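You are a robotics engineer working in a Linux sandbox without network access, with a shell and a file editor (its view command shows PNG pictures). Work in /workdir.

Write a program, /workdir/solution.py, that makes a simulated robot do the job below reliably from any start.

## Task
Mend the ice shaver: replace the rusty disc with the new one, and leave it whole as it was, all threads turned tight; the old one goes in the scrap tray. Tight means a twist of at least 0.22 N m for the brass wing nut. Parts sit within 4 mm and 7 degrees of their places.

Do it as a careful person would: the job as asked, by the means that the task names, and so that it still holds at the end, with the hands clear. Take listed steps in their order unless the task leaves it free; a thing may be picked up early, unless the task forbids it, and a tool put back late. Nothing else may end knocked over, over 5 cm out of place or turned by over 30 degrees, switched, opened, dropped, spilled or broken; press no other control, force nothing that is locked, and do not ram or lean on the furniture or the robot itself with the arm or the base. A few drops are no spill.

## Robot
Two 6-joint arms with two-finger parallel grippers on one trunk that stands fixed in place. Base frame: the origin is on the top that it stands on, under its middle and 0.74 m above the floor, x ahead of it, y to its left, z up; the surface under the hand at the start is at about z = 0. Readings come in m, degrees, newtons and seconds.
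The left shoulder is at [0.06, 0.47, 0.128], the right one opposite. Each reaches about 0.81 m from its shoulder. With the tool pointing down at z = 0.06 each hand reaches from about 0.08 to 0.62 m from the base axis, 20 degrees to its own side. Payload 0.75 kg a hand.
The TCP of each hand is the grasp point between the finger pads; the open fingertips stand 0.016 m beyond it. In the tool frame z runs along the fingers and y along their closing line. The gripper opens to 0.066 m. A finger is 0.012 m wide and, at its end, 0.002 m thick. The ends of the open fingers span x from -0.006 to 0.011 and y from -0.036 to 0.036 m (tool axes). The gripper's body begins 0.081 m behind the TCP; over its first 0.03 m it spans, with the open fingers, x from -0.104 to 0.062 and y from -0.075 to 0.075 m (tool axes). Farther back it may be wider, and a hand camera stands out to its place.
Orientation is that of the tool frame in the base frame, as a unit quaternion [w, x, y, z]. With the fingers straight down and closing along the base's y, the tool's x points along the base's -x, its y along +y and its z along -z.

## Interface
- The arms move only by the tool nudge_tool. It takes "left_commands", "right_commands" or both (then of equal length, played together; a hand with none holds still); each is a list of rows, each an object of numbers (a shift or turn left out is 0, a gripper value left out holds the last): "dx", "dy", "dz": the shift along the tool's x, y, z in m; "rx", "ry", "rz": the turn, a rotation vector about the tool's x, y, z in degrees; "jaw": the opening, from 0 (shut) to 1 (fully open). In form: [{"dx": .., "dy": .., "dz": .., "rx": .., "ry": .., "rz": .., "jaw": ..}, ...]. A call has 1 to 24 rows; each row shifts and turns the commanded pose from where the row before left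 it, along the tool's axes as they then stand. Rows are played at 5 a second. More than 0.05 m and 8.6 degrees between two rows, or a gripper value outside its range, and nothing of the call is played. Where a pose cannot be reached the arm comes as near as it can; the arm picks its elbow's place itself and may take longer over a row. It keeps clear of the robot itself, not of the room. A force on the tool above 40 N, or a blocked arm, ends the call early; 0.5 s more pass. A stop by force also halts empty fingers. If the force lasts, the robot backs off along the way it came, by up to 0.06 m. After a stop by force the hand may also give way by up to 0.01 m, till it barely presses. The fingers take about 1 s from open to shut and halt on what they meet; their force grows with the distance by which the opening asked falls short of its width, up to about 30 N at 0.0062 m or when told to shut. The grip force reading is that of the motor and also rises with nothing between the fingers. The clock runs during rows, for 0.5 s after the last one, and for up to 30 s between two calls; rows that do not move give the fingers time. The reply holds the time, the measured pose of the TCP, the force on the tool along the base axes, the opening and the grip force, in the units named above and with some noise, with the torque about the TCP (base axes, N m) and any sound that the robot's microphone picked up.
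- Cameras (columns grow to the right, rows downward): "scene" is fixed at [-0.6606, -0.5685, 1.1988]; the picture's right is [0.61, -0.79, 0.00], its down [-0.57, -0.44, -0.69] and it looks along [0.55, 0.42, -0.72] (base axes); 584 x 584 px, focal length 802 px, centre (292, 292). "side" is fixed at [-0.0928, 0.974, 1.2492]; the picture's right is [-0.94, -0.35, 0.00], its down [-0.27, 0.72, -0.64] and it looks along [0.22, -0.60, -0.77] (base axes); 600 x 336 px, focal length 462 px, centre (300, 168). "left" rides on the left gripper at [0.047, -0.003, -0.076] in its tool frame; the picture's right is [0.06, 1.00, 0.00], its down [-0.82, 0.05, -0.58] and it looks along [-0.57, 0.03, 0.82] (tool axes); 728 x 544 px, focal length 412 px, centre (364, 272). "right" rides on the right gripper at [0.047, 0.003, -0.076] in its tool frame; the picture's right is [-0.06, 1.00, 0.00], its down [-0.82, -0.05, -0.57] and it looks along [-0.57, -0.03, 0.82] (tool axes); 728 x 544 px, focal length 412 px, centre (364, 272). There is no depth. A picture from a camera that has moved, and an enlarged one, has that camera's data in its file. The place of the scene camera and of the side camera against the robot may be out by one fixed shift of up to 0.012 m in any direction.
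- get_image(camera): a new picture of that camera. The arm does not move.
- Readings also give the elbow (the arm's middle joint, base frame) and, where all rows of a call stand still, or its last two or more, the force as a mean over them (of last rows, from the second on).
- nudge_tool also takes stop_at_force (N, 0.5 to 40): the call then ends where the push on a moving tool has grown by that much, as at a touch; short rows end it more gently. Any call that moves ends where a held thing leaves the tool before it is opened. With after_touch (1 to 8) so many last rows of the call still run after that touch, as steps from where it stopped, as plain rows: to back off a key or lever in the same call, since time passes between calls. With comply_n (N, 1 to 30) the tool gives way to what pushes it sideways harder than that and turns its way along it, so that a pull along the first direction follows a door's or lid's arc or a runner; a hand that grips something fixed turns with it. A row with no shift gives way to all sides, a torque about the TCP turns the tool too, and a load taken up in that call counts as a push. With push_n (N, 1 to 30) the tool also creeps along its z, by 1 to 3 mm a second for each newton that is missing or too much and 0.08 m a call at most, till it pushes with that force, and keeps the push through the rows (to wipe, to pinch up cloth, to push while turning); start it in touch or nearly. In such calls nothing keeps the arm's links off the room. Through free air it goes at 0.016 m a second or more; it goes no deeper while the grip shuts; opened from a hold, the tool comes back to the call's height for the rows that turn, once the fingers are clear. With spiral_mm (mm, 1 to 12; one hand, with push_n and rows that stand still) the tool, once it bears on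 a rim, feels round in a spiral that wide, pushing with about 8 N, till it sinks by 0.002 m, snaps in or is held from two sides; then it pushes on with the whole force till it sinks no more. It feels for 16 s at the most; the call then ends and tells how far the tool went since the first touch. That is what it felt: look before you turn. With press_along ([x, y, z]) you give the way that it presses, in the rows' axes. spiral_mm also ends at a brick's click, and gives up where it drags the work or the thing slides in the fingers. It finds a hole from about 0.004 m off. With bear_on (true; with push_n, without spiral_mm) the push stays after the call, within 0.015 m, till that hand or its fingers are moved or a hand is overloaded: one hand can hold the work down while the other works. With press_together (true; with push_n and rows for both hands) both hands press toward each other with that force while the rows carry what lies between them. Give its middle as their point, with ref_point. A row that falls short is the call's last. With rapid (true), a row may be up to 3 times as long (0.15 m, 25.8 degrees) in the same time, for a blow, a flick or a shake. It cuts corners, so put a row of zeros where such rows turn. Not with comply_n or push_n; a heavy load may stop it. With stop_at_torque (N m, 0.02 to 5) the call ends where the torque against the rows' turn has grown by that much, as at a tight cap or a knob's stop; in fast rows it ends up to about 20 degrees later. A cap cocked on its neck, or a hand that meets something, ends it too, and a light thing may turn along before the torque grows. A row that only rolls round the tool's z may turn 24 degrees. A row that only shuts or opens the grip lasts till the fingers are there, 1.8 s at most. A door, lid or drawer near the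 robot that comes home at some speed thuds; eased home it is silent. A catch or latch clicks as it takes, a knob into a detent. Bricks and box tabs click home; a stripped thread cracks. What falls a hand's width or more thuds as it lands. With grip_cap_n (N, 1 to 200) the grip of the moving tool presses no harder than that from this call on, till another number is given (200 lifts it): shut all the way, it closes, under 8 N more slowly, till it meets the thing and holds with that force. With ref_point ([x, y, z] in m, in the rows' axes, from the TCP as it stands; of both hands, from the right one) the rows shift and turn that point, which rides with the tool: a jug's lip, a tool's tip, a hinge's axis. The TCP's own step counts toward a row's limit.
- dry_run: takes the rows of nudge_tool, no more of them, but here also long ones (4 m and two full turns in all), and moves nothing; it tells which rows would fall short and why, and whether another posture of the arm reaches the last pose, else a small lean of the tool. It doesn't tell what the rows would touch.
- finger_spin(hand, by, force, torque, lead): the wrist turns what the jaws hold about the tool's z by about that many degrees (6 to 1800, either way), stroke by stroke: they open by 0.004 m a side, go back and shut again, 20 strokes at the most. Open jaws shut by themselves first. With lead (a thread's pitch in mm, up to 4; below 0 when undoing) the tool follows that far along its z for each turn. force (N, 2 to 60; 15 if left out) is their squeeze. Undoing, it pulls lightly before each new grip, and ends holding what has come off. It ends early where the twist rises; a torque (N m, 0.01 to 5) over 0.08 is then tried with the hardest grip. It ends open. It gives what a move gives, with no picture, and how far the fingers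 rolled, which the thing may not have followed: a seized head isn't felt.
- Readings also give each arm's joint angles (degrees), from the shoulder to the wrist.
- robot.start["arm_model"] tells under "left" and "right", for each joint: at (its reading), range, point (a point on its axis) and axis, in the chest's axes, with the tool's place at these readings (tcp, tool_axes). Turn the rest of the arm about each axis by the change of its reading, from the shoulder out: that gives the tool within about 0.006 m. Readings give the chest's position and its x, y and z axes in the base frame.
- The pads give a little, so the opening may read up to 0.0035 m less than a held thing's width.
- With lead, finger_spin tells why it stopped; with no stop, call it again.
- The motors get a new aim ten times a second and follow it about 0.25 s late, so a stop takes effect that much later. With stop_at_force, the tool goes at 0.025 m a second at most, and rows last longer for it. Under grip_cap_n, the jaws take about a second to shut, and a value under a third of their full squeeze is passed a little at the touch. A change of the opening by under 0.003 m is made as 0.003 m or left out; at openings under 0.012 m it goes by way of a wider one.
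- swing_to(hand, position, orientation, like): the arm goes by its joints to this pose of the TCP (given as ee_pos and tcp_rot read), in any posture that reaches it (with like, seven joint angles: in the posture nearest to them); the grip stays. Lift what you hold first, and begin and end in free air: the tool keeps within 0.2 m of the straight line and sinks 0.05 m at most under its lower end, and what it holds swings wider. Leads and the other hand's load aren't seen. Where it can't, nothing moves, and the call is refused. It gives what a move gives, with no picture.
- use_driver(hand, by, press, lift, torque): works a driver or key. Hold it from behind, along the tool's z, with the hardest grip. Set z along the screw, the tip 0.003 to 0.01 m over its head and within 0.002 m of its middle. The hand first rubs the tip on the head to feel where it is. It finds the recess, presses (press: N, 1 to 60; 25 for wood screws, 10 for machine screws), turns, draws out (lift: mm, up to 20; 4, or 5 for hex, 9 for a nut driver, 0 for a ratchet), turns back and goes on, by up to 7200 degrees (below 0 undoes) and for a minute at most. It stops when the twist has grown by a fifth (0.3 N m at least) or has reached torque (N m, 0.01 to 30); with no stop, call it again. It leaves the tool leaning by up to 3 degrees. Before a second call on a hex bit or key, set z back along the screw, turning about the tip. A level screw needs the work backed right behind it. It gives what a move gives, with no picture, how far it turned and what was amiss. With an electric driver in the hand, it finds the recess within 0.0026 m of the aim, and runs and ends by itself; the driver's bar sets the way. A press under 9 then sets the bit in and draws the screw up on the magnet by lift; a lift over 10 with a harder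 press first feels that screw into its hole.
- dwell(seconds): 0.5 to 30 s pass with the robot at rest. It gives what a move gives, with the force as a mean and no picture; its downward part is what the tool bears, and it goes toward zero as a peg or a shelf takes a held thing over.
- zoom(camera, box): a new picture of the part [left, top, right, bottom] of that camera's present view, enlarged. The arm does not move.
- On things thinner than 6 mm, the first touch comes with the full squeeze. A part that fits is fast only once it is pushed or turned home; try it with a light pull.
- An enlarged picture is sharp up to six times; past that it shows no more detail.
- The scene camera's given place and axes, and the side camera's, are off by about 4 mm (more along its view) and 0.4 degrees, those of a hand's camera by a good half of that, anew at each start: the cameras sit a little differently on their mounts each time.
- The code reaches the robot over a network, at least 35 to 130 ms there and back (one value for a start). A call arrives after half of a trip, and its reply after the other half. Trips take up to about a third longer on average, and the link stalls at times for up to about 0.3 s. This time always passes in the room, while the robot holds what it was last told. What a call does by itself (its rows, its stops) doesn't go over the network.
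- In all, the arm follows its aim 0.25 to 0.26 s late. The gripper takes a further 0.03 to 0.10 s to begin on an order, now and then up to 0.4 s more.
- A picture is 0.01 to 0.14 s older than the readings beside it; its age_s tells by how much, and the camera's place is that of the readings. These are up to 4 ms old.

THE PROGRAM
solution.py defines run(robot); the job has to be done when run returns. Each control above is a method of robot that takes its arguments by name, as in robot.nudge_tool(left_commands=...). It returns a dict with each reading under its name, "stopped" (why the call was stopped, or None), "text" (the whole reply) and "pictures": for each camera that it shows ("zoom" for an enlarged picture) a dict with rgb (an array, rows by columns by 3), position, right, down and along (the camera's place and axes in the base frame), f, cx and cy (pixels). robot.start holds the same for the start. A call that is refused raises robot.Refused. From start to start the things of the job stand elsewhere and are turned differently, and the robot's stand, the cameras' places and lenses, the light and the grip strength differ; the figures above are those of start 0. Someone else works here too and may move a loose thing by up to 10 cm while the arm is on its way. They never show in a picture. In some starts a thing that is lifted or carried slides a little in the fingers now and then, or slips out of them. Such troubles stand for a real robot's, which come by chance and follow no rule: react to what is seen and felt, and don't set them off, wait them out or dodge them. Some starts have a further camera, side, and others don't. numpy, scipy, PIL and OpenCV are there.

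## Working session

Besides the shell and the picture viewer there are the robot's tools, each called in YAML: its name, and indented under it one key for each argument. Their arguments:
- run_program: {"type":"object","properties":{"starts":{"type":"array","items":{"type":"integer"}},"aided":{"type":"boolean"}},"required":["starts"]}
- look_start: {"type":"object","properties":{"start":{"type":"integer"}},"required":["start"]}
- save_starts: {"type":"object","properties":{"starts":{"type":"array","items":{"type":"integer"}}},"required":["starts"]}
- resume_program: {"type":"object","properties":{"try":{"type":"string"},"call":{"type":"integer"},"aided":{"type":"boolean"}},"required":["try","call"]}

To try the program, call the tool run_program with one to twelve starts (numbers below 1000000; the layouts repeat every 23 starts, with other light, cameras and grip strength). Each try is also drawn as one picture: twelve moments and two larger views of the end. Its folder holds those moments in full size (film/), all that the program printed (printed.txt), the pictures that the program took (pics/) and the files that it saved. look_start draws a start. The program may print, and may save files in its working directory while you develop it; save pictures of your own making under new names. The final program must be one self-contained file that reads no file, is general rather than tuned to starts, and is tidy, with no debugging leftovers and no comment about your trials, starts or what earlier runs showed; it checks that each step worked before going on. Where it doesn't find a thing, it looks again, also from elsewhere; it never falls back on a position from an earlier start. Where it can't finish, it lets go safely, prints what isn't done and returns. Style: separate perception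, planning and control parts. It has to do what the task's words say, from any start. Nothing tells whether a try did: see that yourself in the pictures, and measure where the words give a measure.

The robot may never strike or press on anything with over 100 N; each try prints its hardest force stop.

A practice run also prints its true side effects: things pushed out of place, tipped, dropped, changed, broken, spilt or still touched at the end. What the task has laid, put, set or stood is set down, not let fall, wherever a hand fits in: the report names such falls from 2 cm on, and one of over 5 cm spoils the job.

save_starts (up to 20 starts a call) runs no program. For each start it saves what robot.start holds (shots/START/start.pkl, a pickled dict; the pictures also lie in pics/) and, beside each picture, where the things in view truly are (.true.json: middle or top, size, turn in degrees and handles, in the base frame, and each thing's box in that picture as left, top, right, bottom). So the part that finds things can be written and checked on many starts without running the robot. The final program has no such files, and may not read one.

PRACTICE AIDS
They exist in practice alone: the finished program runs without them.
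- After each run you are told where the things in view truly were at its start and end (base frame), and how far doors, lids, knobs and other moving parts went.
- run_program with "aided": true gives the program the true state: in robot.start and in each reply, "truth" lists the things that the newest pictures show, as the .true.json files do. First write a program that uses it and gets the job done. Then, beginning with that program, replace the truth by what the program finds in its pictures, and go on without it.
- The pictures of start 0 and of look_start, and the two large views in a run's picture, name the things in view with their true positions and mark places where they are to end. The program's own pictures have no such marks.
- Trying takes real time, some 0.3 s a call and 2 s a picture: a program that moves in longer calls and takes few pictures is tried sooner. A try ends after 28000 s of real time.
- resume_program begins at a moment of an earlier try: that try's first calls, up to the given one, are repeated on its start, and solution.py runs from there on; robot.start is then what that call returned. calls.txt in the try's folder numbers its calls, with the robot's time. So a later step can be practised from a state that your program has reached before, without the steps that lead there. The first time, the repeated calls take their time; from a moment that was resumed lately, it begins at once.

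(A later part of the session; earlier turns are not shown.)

run_program:
  starts: [202,203,204,205,206,207,208,209,210,211,212,213]
  aided: true

```text
start 202: the program ran to its end; ended at 1484 s after 1208 calls; force stops 0; side effects: none; picture: runs/034_start202/film.png
truly, at the start (base frame, m): new disc middle [0.173, 0.277, 0.009], turned -80.0 degrees; ice drum middle [0.13, 0.1, 0.112], turned -90.0 degrees; press spindle middle [0.13, 0.1, 0.146], turned -90.0 degrees; cross bar middle [0.13, 0.1, 0.163], turned -90.0 degrees; hand wheel middle [0.13, 0.099, 0.206], turned -90.0 degrees; brass wing nut middle [0.13, 0.178, 0.174], turned -90.0 degrees; brass wing nut middle [0.13, 0.022, 0.173], turned -90.0 degrees; shave tray top [0.21, -0.27, 0.004], turned -90.0 degrees; shaver leaflet middle [0.434, 0.413, 0.133], turned -97.0 degrees; scrap tray middle [0.21, -0.27, 0.011], turned -90.0 degrees
truly, at the end (base frame, m): new disc middle [0.13, 0.099, 0.091], turned -90.0 degrees; ice drum middle [0.13, 0.1, 0.112], turned -90.0 degrees; press spindle middle [0.13, 0.099, 0.146], turned -90.0 degrees; cross bar middle [0.13, 0.099, 0.163], turned -90.0 degrees; hand wheel middle [0.129, 0.098, 0.206], turned -90.0 degrees; brass wing nut middle [0.13, 0.178, 0.174], turned 121.0 degrees; brass wing nut middle [0.13, 0.022, 0.174], turned -26.0 degrees; rusty disc middle [0.213, -0.268, 0.013], turned 90.0 degrees; shave tray top [0.21, -0.27, 0.004], turned -90.0 degrees; scrap tray middle [0.21, -0.27, 0.011], turned -90.0 degrees; shaver leaflet middle [0.434, 0.413, 0.133], turned -97.0 degrees
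631:     stopped in row 6 (left hand): the held thing left the tool; the commanded pose is now the measured one
1208: DONE (call 1208, 1522 s real, cpu 72)

start 203: the program ran to its end; ended at 1398 s after 1130 calls; force stops 0; side effects: none; picture: runs/034_start203/film.png
truly, at the start (base frame, m): new disc middle [0.232, 0.308, 0.009], turned -59.0 degrees; ice drum middle [0.13, 0.1, 0.112], turned -90.0 degrees; press spindle middle [0.13, 0.1, 0.146], turned -90.0 degrees; cross bar middle [0.13, 0.1, 0.163], turned -90.0 degrees; hand wheel middle [0.13, 0.099, 0.206], turned -90.0 degrees; brass wing nut middle [0.13, 0.178, 0.174], turned -90.0 degrees; brass wing nut middle [0.13, 0.022, 0.173], turned -90.0 degrees; rusty disc middle [0.13, 0.1, 0.091], turned -90.0 degrees; shave tray top [0.21, -0.27, 0.004], turned -90.0 degrees; shaver leaflet middle [0.516, 0.439, 0.133], turned -92.0 degrees; scrap tray middle [0.21, -0.27, 0.011], turned -90.0 degrees
truly, at the end (base frame, m): new disc middle [0.13, 0.099, 0.091], turned -90.0 degrees; ice drum middle [0.13, 0.1, 0.112], turned -90.0 degrees; press spindle middle [0.13, 0.1, 0.146], turned -90.0 degrees; cross bar middle [0.13, 0.1, 0.163], turned -90.0 degrees; hand wheel middle [0.131, 0.099, 0.206], turned -90.0 degrees; brass wing nut middle [0.13, 0.178, 0.174], turned 141.0 degrees; brass wing nut middle [0.13, 0.022, 0.174], turned -41.0 degrees; rusty disc middle [0.211, -0.269, 0.013], turned 90.0 degrees; shave tray top [0.21, -0.27, 0.004], turned -90.0 degrees; scrap tray middle [0.21, -0.27, 0.011], turned -90.0 degrees
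1130: DONE (call 1130, 1477 s real, cpu 68)

start 204: the program ran to its end; ended at 1651 s after 1371 calls; force stops 3, the hardest at 40 N; side effects: none; picture: runs/034_start204/film.png
truly, at the start (base frame, m): new disc middle [0.173, 0.298, 0.009], turned 179.0 degrees; ice drum middle [0.13, 0.05, 0.112], turned -90.0 degrees; press spindle middle [0.13, 0.05, 0.146], turned -90.0 degrees; cross bar middle [0.13, 0.05, 0.163], turned -90.0 degrees; hand wheel middle [0.13, 0.049, 0.206], turned -90.0 degrees; brass wing nut middle [0.13, 0.128, 0.174], turned -90.0 degrees; brass wing nut middle [0.13, -0.028, 0.173], turned -90.0 degrees; shave tray top [0.21, -0.32, 0.004], turned -90.0 degrees; scrap tray middle [0.21, -0.32, 0.011], turned -90.0 degrees; shaver leaflet middle [0.439, 0.442, 0.133], turned -85.0 degrees
truly, at the end (base frame, m): new disc middle [0.13, 0.049, 0.091], turned -90.0 degrees; ice drum middle [0.13, 0.049, 0.112], turned -90.0 degrees; press spindle middle [0.13, 0.05, 0.146], turned -90.0 degrees; cross bar middle [0.13, 0.049, 0.163], turned -90.0 degrees; hand wheel middle [0.131, 0.05, 0.206], turned -90.0 degrees; brass wing nut middle [0.13, 0.128, 0.174], turned -36.0 degrees; brass wing nut middle [0.13, -0.028, 0.174], turned -64.0 degrees; rusty disc middle [0.211, -0.319, 0.013], turned 90.0 degrees; shave tray top [0.21, -0.32, 0.004], turned -90.0 degrees; scrap tray middle [0.21, -0.32, 0.011], turned -90.0 degrees; shaver leaflet middle [0.439, 0.442, 0.133], turned -85.0 degrees
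824:     stopped in row 1 (left hand): the force on the tool passed its limit at 40 N (the readings are from after the stop); the commanded pose is now the measured one
1030:     stopped in row 1 (left hand): the force on the tool passed its limit at 40 N (the readings are from after the stop); the commanded pose is now the measured one
1088:     stopped in row 1 (left hand): the force on the tool passed its limit at 40 N (the readings are from after the stop); the commanded pose is now the measured one
1371: DONE (call 1371, 1721 s real, cpu 81)

start 205: the program ran to its end; ended at 1552 s after 1202 calls; force stops 0; side effects: none; picture: runs/034_start205/film.png
truly, at the start (base frame, m): new disc middle [0.0, 0.301, 0.009], turned 101.0 degrees; ice drum middle [0.08, 0.1, 0.112], turned -90.0 degrees; press spindle middle [0.08, 0.1, 0.146], turned -90.0 degrees; cross bar middle [0.08, 0.1, 0.163], turned -90.0 degrees; hand wheel middle [0.08, 0.099, 0.206], turned -90.0 degrees; brass wing nut middle [0.08, 0.178, 0.174], turned -90.0 degrees; brass wing nut middle [0.08, 0.022, 0.173], turned -90.0 degrees; shave tray top [0.16, -0.27, 0.004], turned -90.0 degrees; shaver leaflet middle [0.372, 0.431, 0.133], turned -109.0 degrees; scrap tray middle [0.16, -0.27, 0.011], turned -90.0 degrees
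truly, at the end (base frame, m): new disc middle [0.08, 0.099, 0.091], turned 90.0 degrees; ice drum middle [0.081, 0.1, 0.112], turned -90.0 degrees; press spindle middle [0.081, 0.099, 0.146], turned -88.0 degrees; cross bar middle [0.081, 0.099, 0.163], turned -90.0 degrees; hand wheel middle [0.08, 0.098, 0.206], turned -89.0 degrees; brass wing nut middle [0.08, 0.178, 0.174], turned -53.0 degrees; brass wing nut middle [0.08, 0.022, 0.174], turned -43.0 degrees; rusty disc middle [0.16, -0.268, 0.013], turned 90.0 degrees; shave tray top [0.16, -0.27, 0.004], turned -90.0 degrees; scrap tray middle [0.16, -0.27, 0.011], turned -90.0 degrees; shaver leaflet middle [0.372, 0.431, 0.133], turned -109.0 degrees
1202: DONE (call 1202, 1575 s real, cpu 72)

start 206: the program ran to its end; ended at 1756 s after 1416 calls; force stops 1, the hardest at 60 N; side effects: none; picture: runs/034_start206/film.png
truly, at the start (base frame, m): new disc middle [0.096, 0.276, 0.009], turned 141.0 degrees; ice drum middle [0.13, 0.05, 0.112], turned -90.0 degrees; press spindle middle [0.13, 0.05, 0.146], turned -90.0 degrees; cross bar middle [0.13, 0.05, 0.163], turned -90.0 degrees; hand wheel middle [0.13, 0.049, 0.206], turned -90.0 degrees; brass wing nut middle [0.13, 0.128, 0.174], turned -90.0 degrees; brass wing nut middle [0.13, -0.028, 0.173], turned -90.0 degrees; shave tray top [0.21, -0.32, 0.004], turned -90.0 degrees; shaver leaflet middle [0.464, 0.434, 0.133], turned -74.0 degrees; scrap tray middle [0.21, -0.32, 0.011], turned -90.0 degrees
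truly, at the end (base frame, m): new disc middle [0.13, 0.049, 0.091], turned 90.0 degrees; ice drum middle [0.131, 0.05, 0.112], turned -90.0 degrees; press spindle middle [0.131, 0.049, 0.146], turned -90.0 degrees; cross bar middle [0.131, 0.049, 0.163], turned -90.0 degrees; hand wheel middle [0.131, 0.048, 0.206], turned -90.0 degrees; brass wing nut middle [0.13, 0.128, 0.174], turned -19.0 degrees; brass wing nut middle [0.13, -0.028, 0.174], turned -42.0 degrees; rusty disc middle [0.211, -0.318, 0.013], turned 90.0 degrees; shave tray top [0.21, -0.32, 0.004], turned -90.0 degrees; scrap tray middle [0.21, -0.32, 0.011], turned -90.0 degrees; shaver leaflet middle [0.464, 0.434, 0.133], turned -74.0 degrees
163:     stopped in row 9 (left hand): the force on the tool passed its limit at 60 N (the readings are from after the stop); the commanded pose is now the measured one
774:     the press spindle does not sit right
1235:     the hand does not come to rest where it should
1416: DONE (call 1416, 1775 s real, cpu 78)

start 207: the program ran to its end; ended at 1364 s after 1137 calls; force stops 0; side effects: none; picture: runs/034_start207/film.png
truly, at the start (base frame, m): new disc middle [0.211, 0.272, 0.009], turned 90.0 degrees; ice drum middle [0.13, 0.1, 0.112], turned -90.0 degrees; press spindle middle [0.13, 0.1, 0.146], turned -90.0 degrees; cross bar middle [0.13, 0.1, 0.163], turned -90.0 degrees; hand wheel middle [0.13, 0.099, 0.206], turned -90.0 degrees; brass wing nut middle [0.13, 0.178, 0.174], turned -90.0 degrees; brass wing nut middle [0.13, 0.022, 0.173], turned -90.0 degrees; shave tray top [0.21, -0.27, 0.004], turned -90.0 degrees; shaver leaflet middle [0.462, 0.383, 0.133], turned -106.0 degrees; scrap tray middle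 [0.21, -0.27, 0.011], turned -90.0 degrees
truly, at the end (base frame, m): new disc middle [0.131, 0.1, 0.091], turned 90.0 degrees; ice drum middle [0.131, 0.101, 0.112], turned -97.0 degrees; press spindle middle [0.131, 0.1, 0.146], turned -90.0 degrees; cross bar middle [0.131, 0.1, 0.163], turned -90.0 degrees; hand wheel middle [0.131, 0.1, 0.206], turned -90.0 degrees; brass wing nut middle [0.13, 0.178, 0.174], turned 139.0 degrees; brass wing nut middle [0.13, 0.022, 0.174], turned -42.0 degrees; rusty disc middle [0.211, -0.268, 0.013], turned -90.0 degrees; shave tray top [0.21, -0.27, 0.004], turned -90.0 degrees; scrap tray middle [0.21, -0.27, 0.011], turned -90.0 degrees; shaver leaflet middle [0.462, 0.383, 0.133], turned -106.0 degrees
1137: DONE (call 1137, 1429 s real, cpu 68)

start 208: the program ran to its end; ended at 1465 s after 1157 calls; force stops 0; side effects: none; picture: runs/034_start208/film.png
truly, at the start (base frame, m): new disc middle [0.118, 0.315, 0.009], turned 71.0 degrees; ice drum middle [0.13, 0.1, 0.112], turned -90.0 degrees; press spindle middle [0.13, 0.1, 0.146], turned -90.0 degrees; cross bar middle [0.13, 0.1, 0.163], turned -90.0 degrees; hand wheel middle [0.13, 0.099, 0.206], turned -90.0 degrees; brass wing nut middle [0.13, 0.178, 0.174], turned -90.0 degrees; brass wing nut middle [0.13, 0.022, 0.173], turned -90.0 degrees; shave tray top [0.21, -0.27, 0.004], turned -90.0 degrees; shaver leaflet middle [0.423, 0.432, 0.133], turned -102.0 degrees; scrap tray middle [0.21, -0.27, 0.011], turned -90.0 degrees
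truly, at the end (base frame, m): new disc middle [0.13, 0.099, 0.091], turned 90.0 degrees; ice drum middle [0.131, 0.1, 0.112], turned -89.0 degrees; press spindle middle [0.131, 0.101, 0.146], turned -90.0 degrees; cross bar middle [0.13, 0.1, 0.163], turned -90.0 degrees; hand wheel middle [0.13, 0.1, 0.206], turned -90.0 degrees; brass wing nut middle [0.13, 0.178, 0.174], turned 143.0 degrees; brass wing nut middle [0.13, 0.022, 0.174], turned -44.0 degrees; rusty disc middle [0.211, -0.269, 0.013], turned 90.0 degrees; shave tray top [0.21, -0.27, 0.004], turned -90.0 degrees; scrap tray middle [0.21, -0.27, 0.011], turned -90.0 degrees; shaver leaflet middle [0.423, 0.432, 0.133], turned -102.0 degrees
1157: DONE (call 1157, 1543 s real, cpu 71)

start 209: the program ran to its end; ended at 1385 s after 1146 calls; force stops 0; side effects: none; picture: runs/034_start209/film.png
truly, at the start (base frame, m): new disc middle [0.126, 0.303, 0.009], turned -124.0 degrees; ice drum middle [0.13, 0.1, 0.112], turned -90.0 degrees; press spindle middle [0.13, 0.1, 0.146], turned -90.0 degrees; cross bar middle [0.13, 0.1, 0.163], turned -90.0 degrees; hand wheel middle [0.13, 0.099, 0.206], turned -90.0 degrees; brass wing nut middle [0.13, 0.178, 0.174], turned -90.0 degrees; brass wing nut middle [0.13, 0.022, 0.173], turned -90.0 degrees; shave tray top [0.21, -0.27, 0.004], turned -90.0 degrees; scrap tray middle [0.21, -0.27, 0.011], turned -90.0 degrees; shaver leaflet middle [0.501, 0.454, 0.133], turned -96.0 degrees
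truly, at the end (base frame, m): new disc middle [0.13, 0.099, 0.091], turned -90.0 degrees; ice drum middle [0.13, 0.099, 0.112], turned -90.0 degrees; press spindle middle [0.131, 0.1, 0.146], turned -90.0 degrees; cross bar middle [0.13, 0.101, 0.163], turned -90.0 degrees; hand wheel middle [0.13, 0.101, 0.206], turned 90.0 degrees; brass wing nut middle [0.13, 0.178, 0.174], turned -42.0 degrees; brass wing nut middle [0.13, 0.022, 0.174], turned -42.0 degrees; rusty disc middle [0.211, -0.269, 0.013], turned -90.0 degrees; shave tray top [0.21, -0.27, 0.004], turned -90.0 degrees; scrap tray middle [0.21, -0.27, 0.011], turned -90.0 degrees
1075:     stopped in row 6 (left hand): the held thing left the tool; the commanded pose is now the measured one
1146: DONE (call 1146, 1454 s real, cpu 72)

start 210: the program ran to its end; ended at 1422 s after 1179 calls; force stops 0; side effects: none; picture: runs/034_start210/film.png
truly, at the start (base frame, m): new disc middle [0.18, 0.316, 0.009], turned -58.0 degrees; ice drum middle [0.13, 0.1, 0.112], turned -90.0 degrees; press spindle middle [0.13, 0.1, 0.146], turned -90.0 degrees; cross bar middle [0.13, 0.1, 0.163], turned -90.0 degrees; hand wheel middle [0.13, 0.099, 0.206], turned -90.0 degrees; brass wing nut middle [0.13, 0.178, 0.174], turned -90.0 degrees; brass wing nut middle [0.13, 0.022, 0.173], turned -90.0 degrees; rusty disc middle [0.13, 0.1, 0.091], turned -90.0 degrees; shave tray top [0.21, -0.27, 0.004], turned -90.0 degrees; shaver leaflet middle [0.496, 0.329, 0.133], turned -82.0 degrees; scrap tray middle [0.21, -0.27, 0.011], turned -90.0 degrees
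truly, at the end (base frame, m): new disc middle [0.131, 0.1, 0.091], turned -90.0 degrees; ice drum middle [0.13, 0.099, 0.112], turned -90.0 degrees; press spindle middle [0.13, 0.098, 0.146], turned -90.0 degrees; cross bar middle [0.13, 0.099, 0.163], turned -90.0 degrees; hand wheel middle [0.131, 0.099, 0.206], turned -90.0 degrees; brass wing nut middle [0.13, 0.178, 0.174], turned -12.0 degrees; brass wing nut middle [0.13, 0.022, 0.174], turned -69.0 degrees; rusty disc middle [0.211, -0.269, 0.013], turned 90.0 degrees; shave tray top [0.21, -0.27, 0.004], turned -90.0 degrees; scrap tray middle [0.21, -0.27, 0.011], turned -90.0 degrees; shaver leaflet middle [0.496, 0.329, 0.133], turned -82.0 degrees
1179: DONE (call 1179, 1476 s real, cpu 70)

start 211: the program ran to its end; ended at 1399 s after 1151 calls; force stops 0; side effects: none; picture: runs/034_start211/film.png
truly, at the start (base frame, m): new disc middle [0.244, 0.453, 0.009], turned -126.0 degrees; ice drum middle [0.13, 0.1, 0.112], turned -90.0 degrees; press spindle middle [0.13, 0.1, 0.146], turned -90.0 degrees; cross bar middle [0.13, 0.1, 0.163], turned -90.0 degrees; hand wheel middle [0.13, 0.099, 0.206], turned -90.0 degrees; brass wing nut middle [0.13, 0.178, 0.174], turned -90.0 degrees; brass wing nut middle [0.13, 0.022, 0.173], turned -90.0 degrees; shave tray top [0.21, -0.27, 0.004], turned -90.0 degrees; shaver leaflet middle [0.497, 0.367, 0.133], turned -93.0 degrees; scrap tray middle [0.21, -0.27, 0.011], turned -90.0 degrees
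truly, at the end (base frame, m): new disc middle [0.13, 0.099, 0.091], turned -90.0 degrees; ice drum middle [0.131, 0.1, 0.112], turned -89.0 degrees; press spindle middle [0.131, 0.1, 0.146], turned -90.0 degrees; cross bar middle [0.131, 0.1, 0.163], turned -90.0 degrees; hand wheel middle [0.131, 0.1, 0.206], turned -90.0 degrees; brass wing nut middle [0.13, 0.178, 0.174], turned -46.0 degrees; brass wing nut middle [0.13, 0.022, 0.174], turned -30.0 degrees; rusty disc middle [0.211, -0.271, 0.013], turned 90.0 degrees; shave tray top [0.21, -0.27, 0.004], turned -90.0 degrees; scrap tray middle [0.21, -0.27, 0.011], turned -90.0 degrees; shaver leaflet middle [0.497, 0.367, 0.133], turned -93.0 degrees
1151: DONE (call 1151, 1449 s real, cpu 71)

start 212: the program ran to its end; ended at 741 s after 554 calls; force stops 1, the hardest at 42 N; side effects: none; picture: runs/034_start212/film.png
truly, at the start (base frame, m): new disc middle [0.181, 0.299, 0.009], turned 151.0 degrees; ice drum middle [0.13, 0.1, 0.112], turned -90.0 degrees; press spindle middle [0.13, 0.1, 0.146], turned -90.0 degrees; cross bar middle [0.13, 0.1, 0.163], turned -90.0 degrees; hand wheel middle [0.13, 0.099, 0.206], turned -90.0 degrees; brass wing nut middle [0.13, 0.178, 0.174], turned -90.0 degrees; brass wing nut middle [0.13, 0.022, 0.173], turned -90.0 degrees; shave tray top [0.21, -0.27, 0.004], turned -90.0 degrees; shaver leaflet middle [0.4, 0.528, 0.133], turned -83.0 degrees; scrap tray middle [0.21, -0.27, 0.011], turned -90.0 degrees
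truly, at the end (base frame, m): new disc middle [0.181, 0.299, 0.009], turned 151.0 degrees; ice drum middle [0.245, 0.41, 0.026], turned -180.0 degrees; press spindle middle [0.424, 0.253, 0.054], turned -120.0 degrees; cross bar middle [0.029, 0.244, 0.013], turned 180.0 degrees; hand wheel middle [0.292, 0.219, 0.021], turned -90.0 degrees; brass wing nut middle [0.377, 0.183, 0.012], turned -111.0 degrees; brass wing nut middle [0.33, 0.134, 0.012], turned -110.0 degrees; rusty disc middle [0.133, 0.085, 0.1], turned -66.0 degrees; shave tray top [0.21, -0.27, 0.004], turned -90.0 degrees; scrap tray middle [0.21, -0.27, 0.011], turned -90.0 degrees
440:     stopped in row 1 (left hand): the held thing left the tool; the commanded pose is now the measured one
465:     stopped in row 9 (left hand): the held thing left the tool; the commanded pose is now the measured one
491:     stopped in row 1 (left hand): the force on the tool passed its limit at 42 N (the readings are from after the stop); the commanded pose is now the measured one
502:     the rusty disc is not seen at the shaver
513:     the rusty disc is not seen at the shaver
524:     the rusty disc is not seen at the shaver
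535:     the rusty disc is not seen at the shaver
535: NOT DONE

start 213: the program ran to its end; ended at 1504 s after 1135 calls; force stops 0; side effects: none; picture: runs/034_start213/film.png
truly, at the start (base frame, m): new disc middle [0.118, 0.289, 0.009], turned 125.0 degrees; ice drum middle [0.08, 0.1, 0.112], turned -90.0 degrees; press spindle middle [0.08, 0.1, 0.146], turned -90.0 degrees; cross bar middle [0.08, 0.1, 0.163], turned -90.0 degrees; hand wheel middle [0.08, 0.099, 0.206], turned -90.0 degrees; brass wing nut middle [0.08, 0.178, 0.174], turned -90.0 degrees; brass wing nut middle [0.08, 0.022, 0.173], turned -90.0 degrees; shave tray top [0.16, -0.27, 0.004], turned -90.0 degrees; shaver leaflet middle [0.34, 0.341, 0.133], turned -89.0 degrees; scrap tray middle [0.16, -0.27, 0.011], turned -90.0 degrees
truly, at the end (base frame, m): new disc middle [0.08, 0.099, 0.091], turned 90.0 degrees; ice drum middle [0.081, 0.1, 0.112], turned -90.0 degrees; press spindle middle [0.08, 0.099, 0.146], turned -90.0 degrees; cross bar middle [0.081, 0.099, 0.163], turned -90.0 degrees; hand wheel middle [0.081, 0.099, 0.206], turned -90.0 degrees; brass wing nut middle [0.08, 0.178, 0.174], turned -41.0 degrees; brass wing nut middle [0.08, 0.022, 0.174], turned 136.0 degrees; rusty disc middle [0.161, -0.268, 0.013], turned 90.0 degrees; shave tray top [0.16, -0.27, 0.004], turned -90.0 degrees; scrap tray middle [0.16, -0.27, 0.011], turned -90.0 degrees; shaver leaflet middle [0.34, 0.341, 0.133], turned -89.0 degrees
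1135: DONE (call 1135, 1516 s real, cpu 70)
```

```bash
cd /workdir && ./lg 034_start212 420 513 235 | grep -v "settle\|TEXT"
```

```text
  [ 420   614] locate l ice drum True (115.1 310.6 -0.8 y-89.4 t0.0) true(115 310 0 y-90 t0) err(0.1 0.6 -0.9 y1) | drum 0.99/146 0.2s
== 9 take off the rusty disc (call 420, 621 s real)
  [ 426   630] travel l (-0.0 -2.9 135.5 h-89.9 t0.2) 5 calls miss [-1.0  0.1  0.1 -0.0  0.4 -0.3] 0.2s
  [ 428   630] measure l rusty disc  (-0.0 0.0 82.1 y-0.0 t0.2) true(0 0 82 y0 t0) err(-0.0 0.0 -0.3 y-0) dT [-0.1  0.3 -0.2  0.1 -0.0  0.0] dW [ 0.4 -0.3  0.1] | frame 0.89/763 disc 0.98/523 0.3s
  [ 433   634] feel_to True (0.1 -3.3 108.0 h-90.1 t0.2) F[ 0.1 -1.6  4.3] lagz [ 0.4 -0.2 -0.1 -0.4] Fz [ 3.2  4.5  4.6  4.3] xy [-0.1  0.4]
  [ 435   636] jaws 15.2 (0.0 -3.0 104.9 h-89.8 t0.2) F[-0.8  1.1  0.6]
  [ 438   638] measure l rusty disc  (0.4 0.5 104.2 y0.1 t0.1) true(0 0 104 y0 t0) err(0.4 0.5 -0.2 y0) grip (-0.1 -3.1 23.0 h-89.8 t0.0) dT [ 0.0 -0.0  0.2 -0.1 -0.0  0.1] dW [ 0.2  0.3  0.3] | frame 0.89/576 disc 0.94/578 0.3s
  [ 439   638] check_load l rusty disc True (0.4 0.5 104.2 y0.1 t0.2) true(0 0 104 y0 t0) err(0.4 0.5 -0.2 y0) grip (-0.2 -3.0 23.1 h-89.7 t0.3) | disc 0.93/368 0.2s
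  [ 439   638] parking (138.4 -97.0 -0.7 y-90.3 t0.0) 0.1s
  [ 440   641] STOPPED stopped in row 1 (left hand): the held thing left the tool; the commanded pose is now the measured one | time_s: 640.9 / left_ee_pos: [0.1281, 0.0919, 0.1528] / left_tcp_rot: [0.014, 0.699, 0.715, -0.003] / left_
  [ 440   641] travel l (135.4 -96.8 72.3 h-180.0 t0.3) 1 calls miss [135.1 -93.4 -79.1   0.1  -0.3 -90.2] 0.1s
    stopped in row 1 (left hand): the held thing left the tool; the commanded pose is now the measured one
  [ 447   647] feel_to True (0.1 -3.0 190.2 h-89.8 t0.2) F[ 0.4 -1.7 -5.6] lagz [ 1.9  1.8  2.0  1.2  1.1] Fz [-6.0 -5.0 -6.5 -6.0 -5.6] xy [ 0.2 -0.4]
  [ 450   651] travel l (0.0 -3.0 135.5 h-90.0 t0.0) 2 calls miss [ 0.2 -0.3  0.4 -0.2  0.1 -0.1] 0.1s
  [ 452   651] measure l rusty disc  (-0.0 0.1 82.1 y0.0 t0.2) true(0 0 82 y0 t0) err(-0.0 0.1 -0.3 y0) dT [ 0.2  0.2 -0.1  0.1 -0.0  0.1] dW [ 0.1 -0.2 -0.2] | frame 0.89/767 disc 0.98/518 0.4s
  [ 456   655] feel_to True (0.7 -3.2 108.7 h-89.8 t0.1) F[ 0.4 -0.2  4.4] lagz [-1.2 -1.3 -1.1] Fz [ 4.9  3.6  4.4] xy [-0.7  0.3]
  [ 459   658] jaws 15.2 (0.4 -2.5 105.4 h-89.8 t0.2) F[ 1.1 -4.4  0.4]
  [ 462   660] measure l rusty disc  (0.4 0.6 105.3 y0.0 t0.2) true(0 0 105 y0 t0) err(0.4 0.6 -0.1 y0) grip (-0.1 -2.6 23.3 h-89.9 t0.3) dT [-0.4 -0.1  0.1 -0.1  0.0  0.0] dW [ 0.0  0.2  0.2] | frame 0.90/578 disc 0.95/576 0.3s
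  [ 463   660] check_load l rusty disc True (0.4 0.6 105.3 y0.0 t0.2) true(1 0 105 y0 t0) err(-0.5 0.6 -0.1 y0) grip (-0.2 -2.6 23.3 h-89.8 t0.3) | disc 0.93/367 0.2s
  [ 463   660] parking (90.5 -169.0 -0.6 y-30.2 t0.0) 0.1s
  [ 465   665] STOPPED stopped in row 9 (left hand): the held thing left the tool; the commanded pose is now the measured one | time_s: 665.2 / left_ee_pos: [0.1575, 0.0296, 0.2196] / left_tcp_rot: [0.014, 0.748, 0.663, 0.0] / left_for
  [ 465   665] travel l (89.0 -171.2 72.6 h-120.0 t0.3) 2 calls miss [  59.5 -105.4 -145.4    0.2   -0.0  -21.7] 0.1s
    stopped in row 9 (left hand): the held thing left the tool; the commanded pose is now the measured one
  [ 471   670] feel_to True (29.9 -64.6 255.9 h-98.1 t0.4) F[-2.0 13.3 -7.7] lagz [ 2.7  2.7  4.0  2.0] Fz [-5.9 -6.4 -6.3 -7.7] xy [-0.4 -1.2]
  [ 474   676] travel l (0.0 -3.0 135.5 h-90.0 t0.0) 2 calls miss [ 0.3 -0.1  0.7 -0.3 -0.1 -0.4] 0.1s
  [ 476   676] measure l rusty disc  (-2.5 -5.7 81.1 y-1.7 t3.7) true(3 -15 62 y24 t30) err(-6.1 9.3 -10.3 y-26) dT [ 0.1  0.1 -0.2 -0.1  0.0 -0.0] dW [ 0.1 -0.2 -0.1] | 0.68 0.59 0.52 0.56 0.63 /437 0.8s
  [ 482   682] feel_to True (-3.7 -10.2 109.7 h-91.7 t3.7) F[-0.8 -1.0 11.8] lagz [-0.0 -0.7 -3.2] Fz [  1.6   4.6  11.8] xy [-0.5  1.5]
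  [ 491   689] STOPPED stopped in row 1 (left hand): the force on the tool passed its limit at 42 N (the readings are from after the stop); the commanded pose is now the measured one | time_s: 689.3 / left_ee_pos: [0.1234, 0.0851, 0.11
    stopped in row 1 (left hand): the force on the tool passed its limit at 42 N (the readings are from after the stop); the commanded pose is now the measured one
  [ 497   694] feel_to True (-3.4 -9.5 146.5 h-92.0 t4.0) F[ 0.9 -1.6 -6.8] lagz [ 2.9  2.1  1.9  2.4  3.1] Fz [-5.4 -6.0 -5.7 -5.8 -6.8] xy [-0.3 -0.2]
  [ 500   697] travel l (-4.2 -8.7 134.6 h-91.7 t3.7) 2 calls miss [ 0.3  0.0  2.0 -0.1 -0.1  0.2] 0.1s
  [ 502   697] measure l rusty disc FAIL (-2.5 -5.7 81.1 y-1.7 t3.7) true(3 -15 62 y24 t30) err(-6.1 9.3 -10.3 y-26) dT [-0.1  0.2  0.2 -0.1  0.0 -0.0] dW [-0.1 -0.1  0.1] | 0.72 0.43 0.47 0.53 0.53 /384 0.8s
    the rusty disc is not seen at the shaver
  [ 508   703] feel_to True (-4.8 -7.4 171.1 h-91.8 t3.5) F[ 0.0 -1.1 -6.0] lagz [ 1.0 -0.1  0.6  1.3  1.3] Fz [-6.1 -5.8 -6.3 -6.3 -6.0] xy [ 0.3 -0.9]
  [ 511   706] travel l (-4.2 -8.7 134.6 h-91.7 t3.7) 2 calls miss [ 0.4 -0.3 -0.2 -0.1 -0.0  0.1] 0.1s
  [ 513   706] measure l rusty disc FAIL (-2.5 -5.7 81.1 y-1.7 t3.7) true(3 -15 62 y24 t30) err(-6.1 9.3 -10.3 y-26) dT [ 0.2 -0.0 -0.0 -0.1  0.0  0.0] dW [ 0.1  0.0  0.0] | 0.73 0.43 0.42 0.54 0.54 /386 0.9s
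    the rusty disc is not seen at the shaver
```

```bash
cd /workdir; wc -l src/*.py; cat src/45_bench.py
```

```text
    28 src/00_head.py
   198 src/10_geom.py
    48 src/15_chain.py
   262 src/20_shapes.py
   378 src/30_vision.py
    75 src/40_calib.py
   281 src/45_bench.py
   265 src/50_plan.py
   228 src/60_arm.py
   392 src/70_worker.py
   210 src/80_job.py
  2365 total


CELL, CELLS = 4 * MM, 225
FLOOR = np.stack(np.meshgrid(*[np.arange(-CELLS, CELLS + 1) * CELL] * 2, 0.0, indexing="ij"), -1)[:, :, 0]


def cells(points):
    """Index into a map of the table."""
    index = np.clip(np.round(points[..., :2] / CELL).astype(int) + CELLS, 0, 2 * CELLS)
    return index[..., 0], index[..., 1]


def whole_shaver(frame):
    bodies = {name: Body(PARTS[name].solids, frame @ PARTS[name].home) for name in (OLD_DISC, *STACK)}
    return {SHAVER: Body(FRAME, frame), **bodies}


Load = namedtuple("Load", "name pose")


def hand_bodies(tool, width, load, side=None):
    """A hand and what it holds."""
    bodies = {(side, finger): Body(FINGERS[finger], tool @ pose((0, finger * width / 2, 0))) for finger in SIDES}
    bodies[side, "palm"] = Body(PALM, tool)
    if load:
        bodies[load.name] = Body(PARTS[load.name].solids, tool @ load.pose)
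    return bodies


def over_shaver(frame):
    return height_of(frame) > 0.06 and norm(frame[:2, 3]) < 0.11


class Bench:
    """What is known of the table and the things on it, in the shaver's axes."""

    def __init__(self):
        self.bodies = {MAST: Body(draw_mast(), pose())}
        self.unsure = {NEW_DISC, TRAY}
        self.bare = np.zeros(FLOOR.shape[:2], bool)

    def put(self, name, frame):
        self.bodies[name] = Body(PARTS[name].solids, frame)

    def pose(self, name):
        return self.bodies[name].pose

    def in_shaver(self, name):
        return name in self.bodies and over_shaver(self.pose(name))

    def in_tray(self, frame):
        return TRAY in self.bodies and (np.abs(apply(inverse(self.pose(TRAY)), position(frame))[:2]) < 0.035).all()

    def table(self):
        """Which spots lie within the outline of the table, as far as it has been seen."""
        patches = cv2.morphologyEx(np.uint8(self.bare), cv2.MORPH_OPEN, np.ones((9, 9)))
        return cv2.fillConvexPoly(patches, cv2.convexHull(cv2.findNonZero(patches)), 1) > 0

    def ground(self, spot):
        """The height of the table at a spot, or of the shaver's foot or the tray's floor."""
        bodies = [self.bodies[name] for name in (SHAVER, TRAY) if name in self.bodies]
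        return 0.01 - cast(bodies, np.r_[spot[:2], 0.01], -UP[None]).distance[0]

    def resting(self, name, frame, rest=None):
        """The pose of a thing at rest on what is under it: in the given way, or else in the nearest."""
        stance = (rest or PARTS[name].rest_near(frame)).pose
        height = 0.0 if name == TRAY else self.ground(position(frame))
        return pose([*frame[:2, 3], height], yaw=yaw_of(frame @ inverse(stance))) @ stance

    def note_ground(self, picture, known):
        """Record where a picture shows bare table."""
        pixels = picture.project(FLOOR)
        shown = picture.shows(pixels) & (picture.eye[2] > 0.5 * np.linalg.norm(FLOOR - picture.eye, axis=2))
        columns, rows = np.round(pixels[shown]).astype(int).T
        hidden = cv2.dilate(np.uint8(coverage(picture, known)[0] != WOOD), np.ones((17, 17)))
        self.bare[shown] = np.where(hidden[rows, columns], self.bare[shown], picture.likeness(WOOD)[rows, columns] > 0.3)


class Eyes:
    """Takes pictures, and keeps the bench and the arms' calibration up to date with them."""

    RESTING = loose((0.01, 0.01, 2 * MM), (0.5, 0.5, 10))
    SEATED = loose((1.5 * MM, 1.5 * MM, 0.7 * MM), (0.7, 0.7, 3))
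    HANDLED = loose(2 * MM, (2, 2, 6))
    CERTAIN = 0.78  # with this share of its edges found, no other pose of a part needs trying

    def __init__(self, link, bench):
        self.link, self.bench = link, bench
        self.fixed = {name: Picture(data).camera for name, data in link.start["pictures"].items()
                      if name not in ("left", "right")}
        self.watcher = None
        self.turns = {}  # how each part was turned in the shaver when it was last handled

    def scene(self):
        scene = dict(self.bench.bodies)
        for arm in self.link.arms:
            scene.update(arm.bodies())
        return scene

    def overview(self):
        """New pictures of the fixed cameras."""
        return [Picture(self.link.picture(name), camera) for name, camera in self.fixed.items()]

    def other_views(self, arm):
        """New pictures of all cameras but that of one hand."""
        return [other.picture() for other in self.link.arms if other is not arm] + self.overview()

    def note_ground(self, pictures):
        for picture in pictures:
            self.bench.note_ground(picture, self.scene().values())

    @staticmethod
    def convincing(support, share=0.62):
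        return support.share > share and support.count > 10

    def find_shaver(self, pictures):
        """Look for the shaver in the base frame; once it is found, change over to its axes."""
        searches = (ColourSearch(picture, self.scene().values()) for picture in pictures)
        for frame in (frame for search in searches
                      for frame in search.candidates(whole_shaver(pose()).values(), 180, np.array([0.2, 0, 0]), 0.55)):
            bodies = whole_shaver(frame)
            whole = Mover(position(frame), loose((0.02, 0.02, 0), (0, 0, 8)), bodies)
            cameras = [Mover(picture.eye, loose(8 * MM, 0.4), pictures=[picture]) for picture in pictures]
            support = overall(fit(pictures, {**self.scene(), **bodies}, list(bodies), [whole, *cameras], 10).values())
            if self.convincing(support):
                stand = inverse(whole.motion @ frame)
                self.fixed = {name: stand @ mover.motion @ camera
                              for (name, camera), mover in zip(self.fixed.items(), cameras)}
                self.bench.bodies = {MAST: Body(draw_mast(), stand), **whole_shaver(pose())}
                for arm in self.link.arms:
                    arm.calibration.first_stand = stand
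                return True
        return False

    def sight_fingers(self, arm):
        """Learn from the fingers where the camera sits on the hand."""
        picture, scene, calibration = arm.picture(), arm.bodies(), arm.calibration
        axes = np.kron(np.eye(2), arm.tool[:3, :3])
        freedom = np.linalg.cholesky(calibration.prior[calibration.MOUNT, calibration.MOUNT])
        camera = Mover(picture.eye, axes @ freedom, pictures=[picture])
        fingers = [(arm.side, side) for side in SIDES]
        if not self.convincing(overall(fit([picture], scene, fingers, [camera], 24).values())):
            return False
        calibration.set_mount(inverse(arm.tool) @ camera.motion @ picture.camera, axes.T @ camera.spread @ axes)
        return True

    def sight_shaver(self, arm):
        """Learn from the shaver where a hand truly is, though it may be far from where it is thought to be."""
        picture, own, scene = arm.picture(), arm.bodies(), self.scene()
        names = [SHAVER] + [name for name in PARTS if self.bench.in_shaver(name)]
        guesses = [np.eye(4)]
        if len(arm.calibration.sightings) < 4:
            guesses.append(aim_at_red(picture, [scene[name] for name in names], own.values(), 150))
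        results = []
        for shift in guesses:
            for freedom, reach in ((loose(0.015, 3), 16), (loose(0.005, 1), 8)):
                view = picture.seen_from(shift @ picture.camera)
                camera = Mover(view.eye, freedom, own, [view])
                hand = dict(zip(own, placed(shift, own.values())))
                support = fit([view], {**scene, **hand}, names, [camera], reach)[SHAVER]
                shift = camera.motion @ shift
            results.append((support, shift @ picture.camera, camera.spread))
        support, camera, spread = max(results, key=lambda result: result[0].share)
        seen = self.convincing(support) and support.count > 60
        if seen:
            arm.calibration.learn(arm.joints, camera, spread)
        return seen

    def match(self, pictures, name, guesses, freedom, reach, bias=0.0):
        """The pose of a thing that fits the pictures best, and its support; earlier guesses get the benefit of a bias."""
        scene, results = self.scene(), []
        for guess in guesses:
            scene[name] = Body(PARTS[name].solids, guess)
            mover = Mover(centre_of(scene[name]), freedom, [name])
            support = fit(pictures, scene, [name], [mover], reach)[name]
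            results.append((mover.motion @ guess, support))
        return results[np.argmax([support.share - bias * rank for rank, (_, support) in enumerate(results)])]

    def spot(self, picture, name, centre, reach):
        """The pose of a thing that rests within reach of centre, or None."""
        part, found = PARTS[name], []
        search = ColourSearch(picture, [body for other, body in self.scene().items() if other != name])
        for index, rest in enumerate(part.rests):
            period = 360 if index else part.period
            guesses = search.candidates([Body(part.solids, pose())], period, centre, reach, rest.pose)
            if guesses:
                frame, _ = self.match([picture], name, guesses, self.RESTING, 12, bias=0.08)
                frame = self.bench.resting(name, frame, rest)
                middle = centre_of(Body(part.solids, frame)) if index else position(frame)
                guesses = [motion(np.r_[0, 0, 0, 0, 0, yaw], middle) @ frame
                           for yaw in wrap(np.arange(0, period, 15), period)]
                found.append(self.match([picture], name, guesses, self.RESTING, 8))
                if self.convincing(found[-1][1], 0.9):
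                    break
        found = [(frame, support) for frame, support in found if self.convincing(support)]
        return max(found, key=lambda option: option[1].share)[0] if found else None

    def discover(self, pictures, name, centre):
        """Look for a thing that has not been seen yet."""
        for picture in pictures:
            frame = None if name in self.bench.bodies else self.spot(picture, name, centre, 0.6)
            if frame is not None:
                self.bench.put(name, frame)

    def locate(self, arm, name):
        """Measure a thing on the table from close by; False if the hand's camera does not show it."""
        picture, level = arm.picture(), self.bench.resting(name, self.bench.pose(name))
        frame, support = self.match([picture], name, [level], self.RESTING, 12)
        if name in self.bench.unsure or not self.convincing(support, self.CERTAIN):
            spotted = self.spot(picture, name, position(level), 0.13)
            frame = frame if spotted is None and self.convincing(support) else spotted
        if frame is None:
            self.bench.unsure.add(name)
        else:
            self.bench.unsure.discard(name)
            self.bench.put(name, frame)
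        self.note_ground([picture])
        return frame is not None

    def play(self, name, scale=1):
        """How far a handled part may be from where it is thought to be; fingers let it slide, but keep it centred."""
        for arm in self.link.arms:
            if arm.load and arm.load.name == name:
                freedom = loose(np.array([2 * scale, 0.6, 2 * scale]) * MM, (1, 2 * scale, 6 * scale))
                return np.kron(np.eye(2), arm.tool[:3, :3]) @ freedom
        return scale * self.HANDLED

    def rematch(self, pictures, name):
        """The pose of a part that may have slid or turned, or None."""
        guesses = [self.scene()[name].pose @ pose(yaw=yaw) for yaw in (0, -22, 22)]
        frame, _ = self.match(pictures, name, guesses, self.play(name, 3), 32)
        frame, support = self.match(pictures, name, [frame], self.play(name), 6)
        return frame if self.convincing(support) else None

    def check_load(self, arm):
        """Measure how a part lies in the fingers; False if the picture does not tell."""
        picture, name = arm.picture(), arm.load.name
        frame, support = self.match([picture], name, [arm.carried], self.play(name), 12)
        if not self.convincing(support, self.CERTAIN):
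            frame = self.rematch([picture], name)
        if frame is not None:
            arm.take(name, frame)
            self.note_ground([picture])
        return frame is not None

    def measure(self, arm, name):
        """Measure a hand and the parts in and over the shaver, above all the named one, from two sides."""
        views = {arm: arm.picture()}
        if self.watcher:
            views[self.watcher] = self.watcher.picture(around=0.15 * UP, radius=0.115)
        scene = self.scene()
        parts = [other for other in PARTS if other in scene and over_shaver(scene[other].pose)]
        for other in set(parts) - {name}:
            scene[other] = Body(PARTS[other].solids, PARTS[other].home @ pose(yaw=self.turns.get(other, 0)))
        for reach in (10, 28):
            cameras = {hand: Mover(view.eye, loose(2 * MM, 0.3), hand.bodies(), [view]) for hand, view in views.items()}
            movers = {other: Mover(centre_of(scene[other]), self.play(name) if other == name else self.SEATED, [other])
                      for other in parts}
            supports = fit(list(views.values()), scene, [SHAVER, *parts], [*cameras.values(), *movers.values()], reach)
            if self.convincing(supports[SHAVER], 0.7):
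                break
        if not self.convincing(supports[SHAVER]):
            raise Failure("the shaver is not seen")
        for hand, camera in cameras.items():
            views[hand] = views[hand].seen_from(camera.motion @ views[hand].camera)
            hand.sighted(views[hand].camera, camera.spread)
        for other in parts:
            frame = moved(scene[other].pose, [m for m in (cameras[arm], movers[other]) if other in m.bodies])
            if other == name and not self.convincing(supports[name], self.CERTAIN):
                frame = self.rematch(list(views.values()), name)
            elif not self.convincing(supports[other]):
                frame = scene[other].pose
            if frame is None:
                raise Failure(f"the {name} is not seen at the shaver")
            if other in self.bench.bodies:
                self.bench.put(other, frame)
            else:
                arm.take(other, frame)
        frame = self.scene()[name].pose
        self.turns[name] = yaw_of(frame)
        return frame
```

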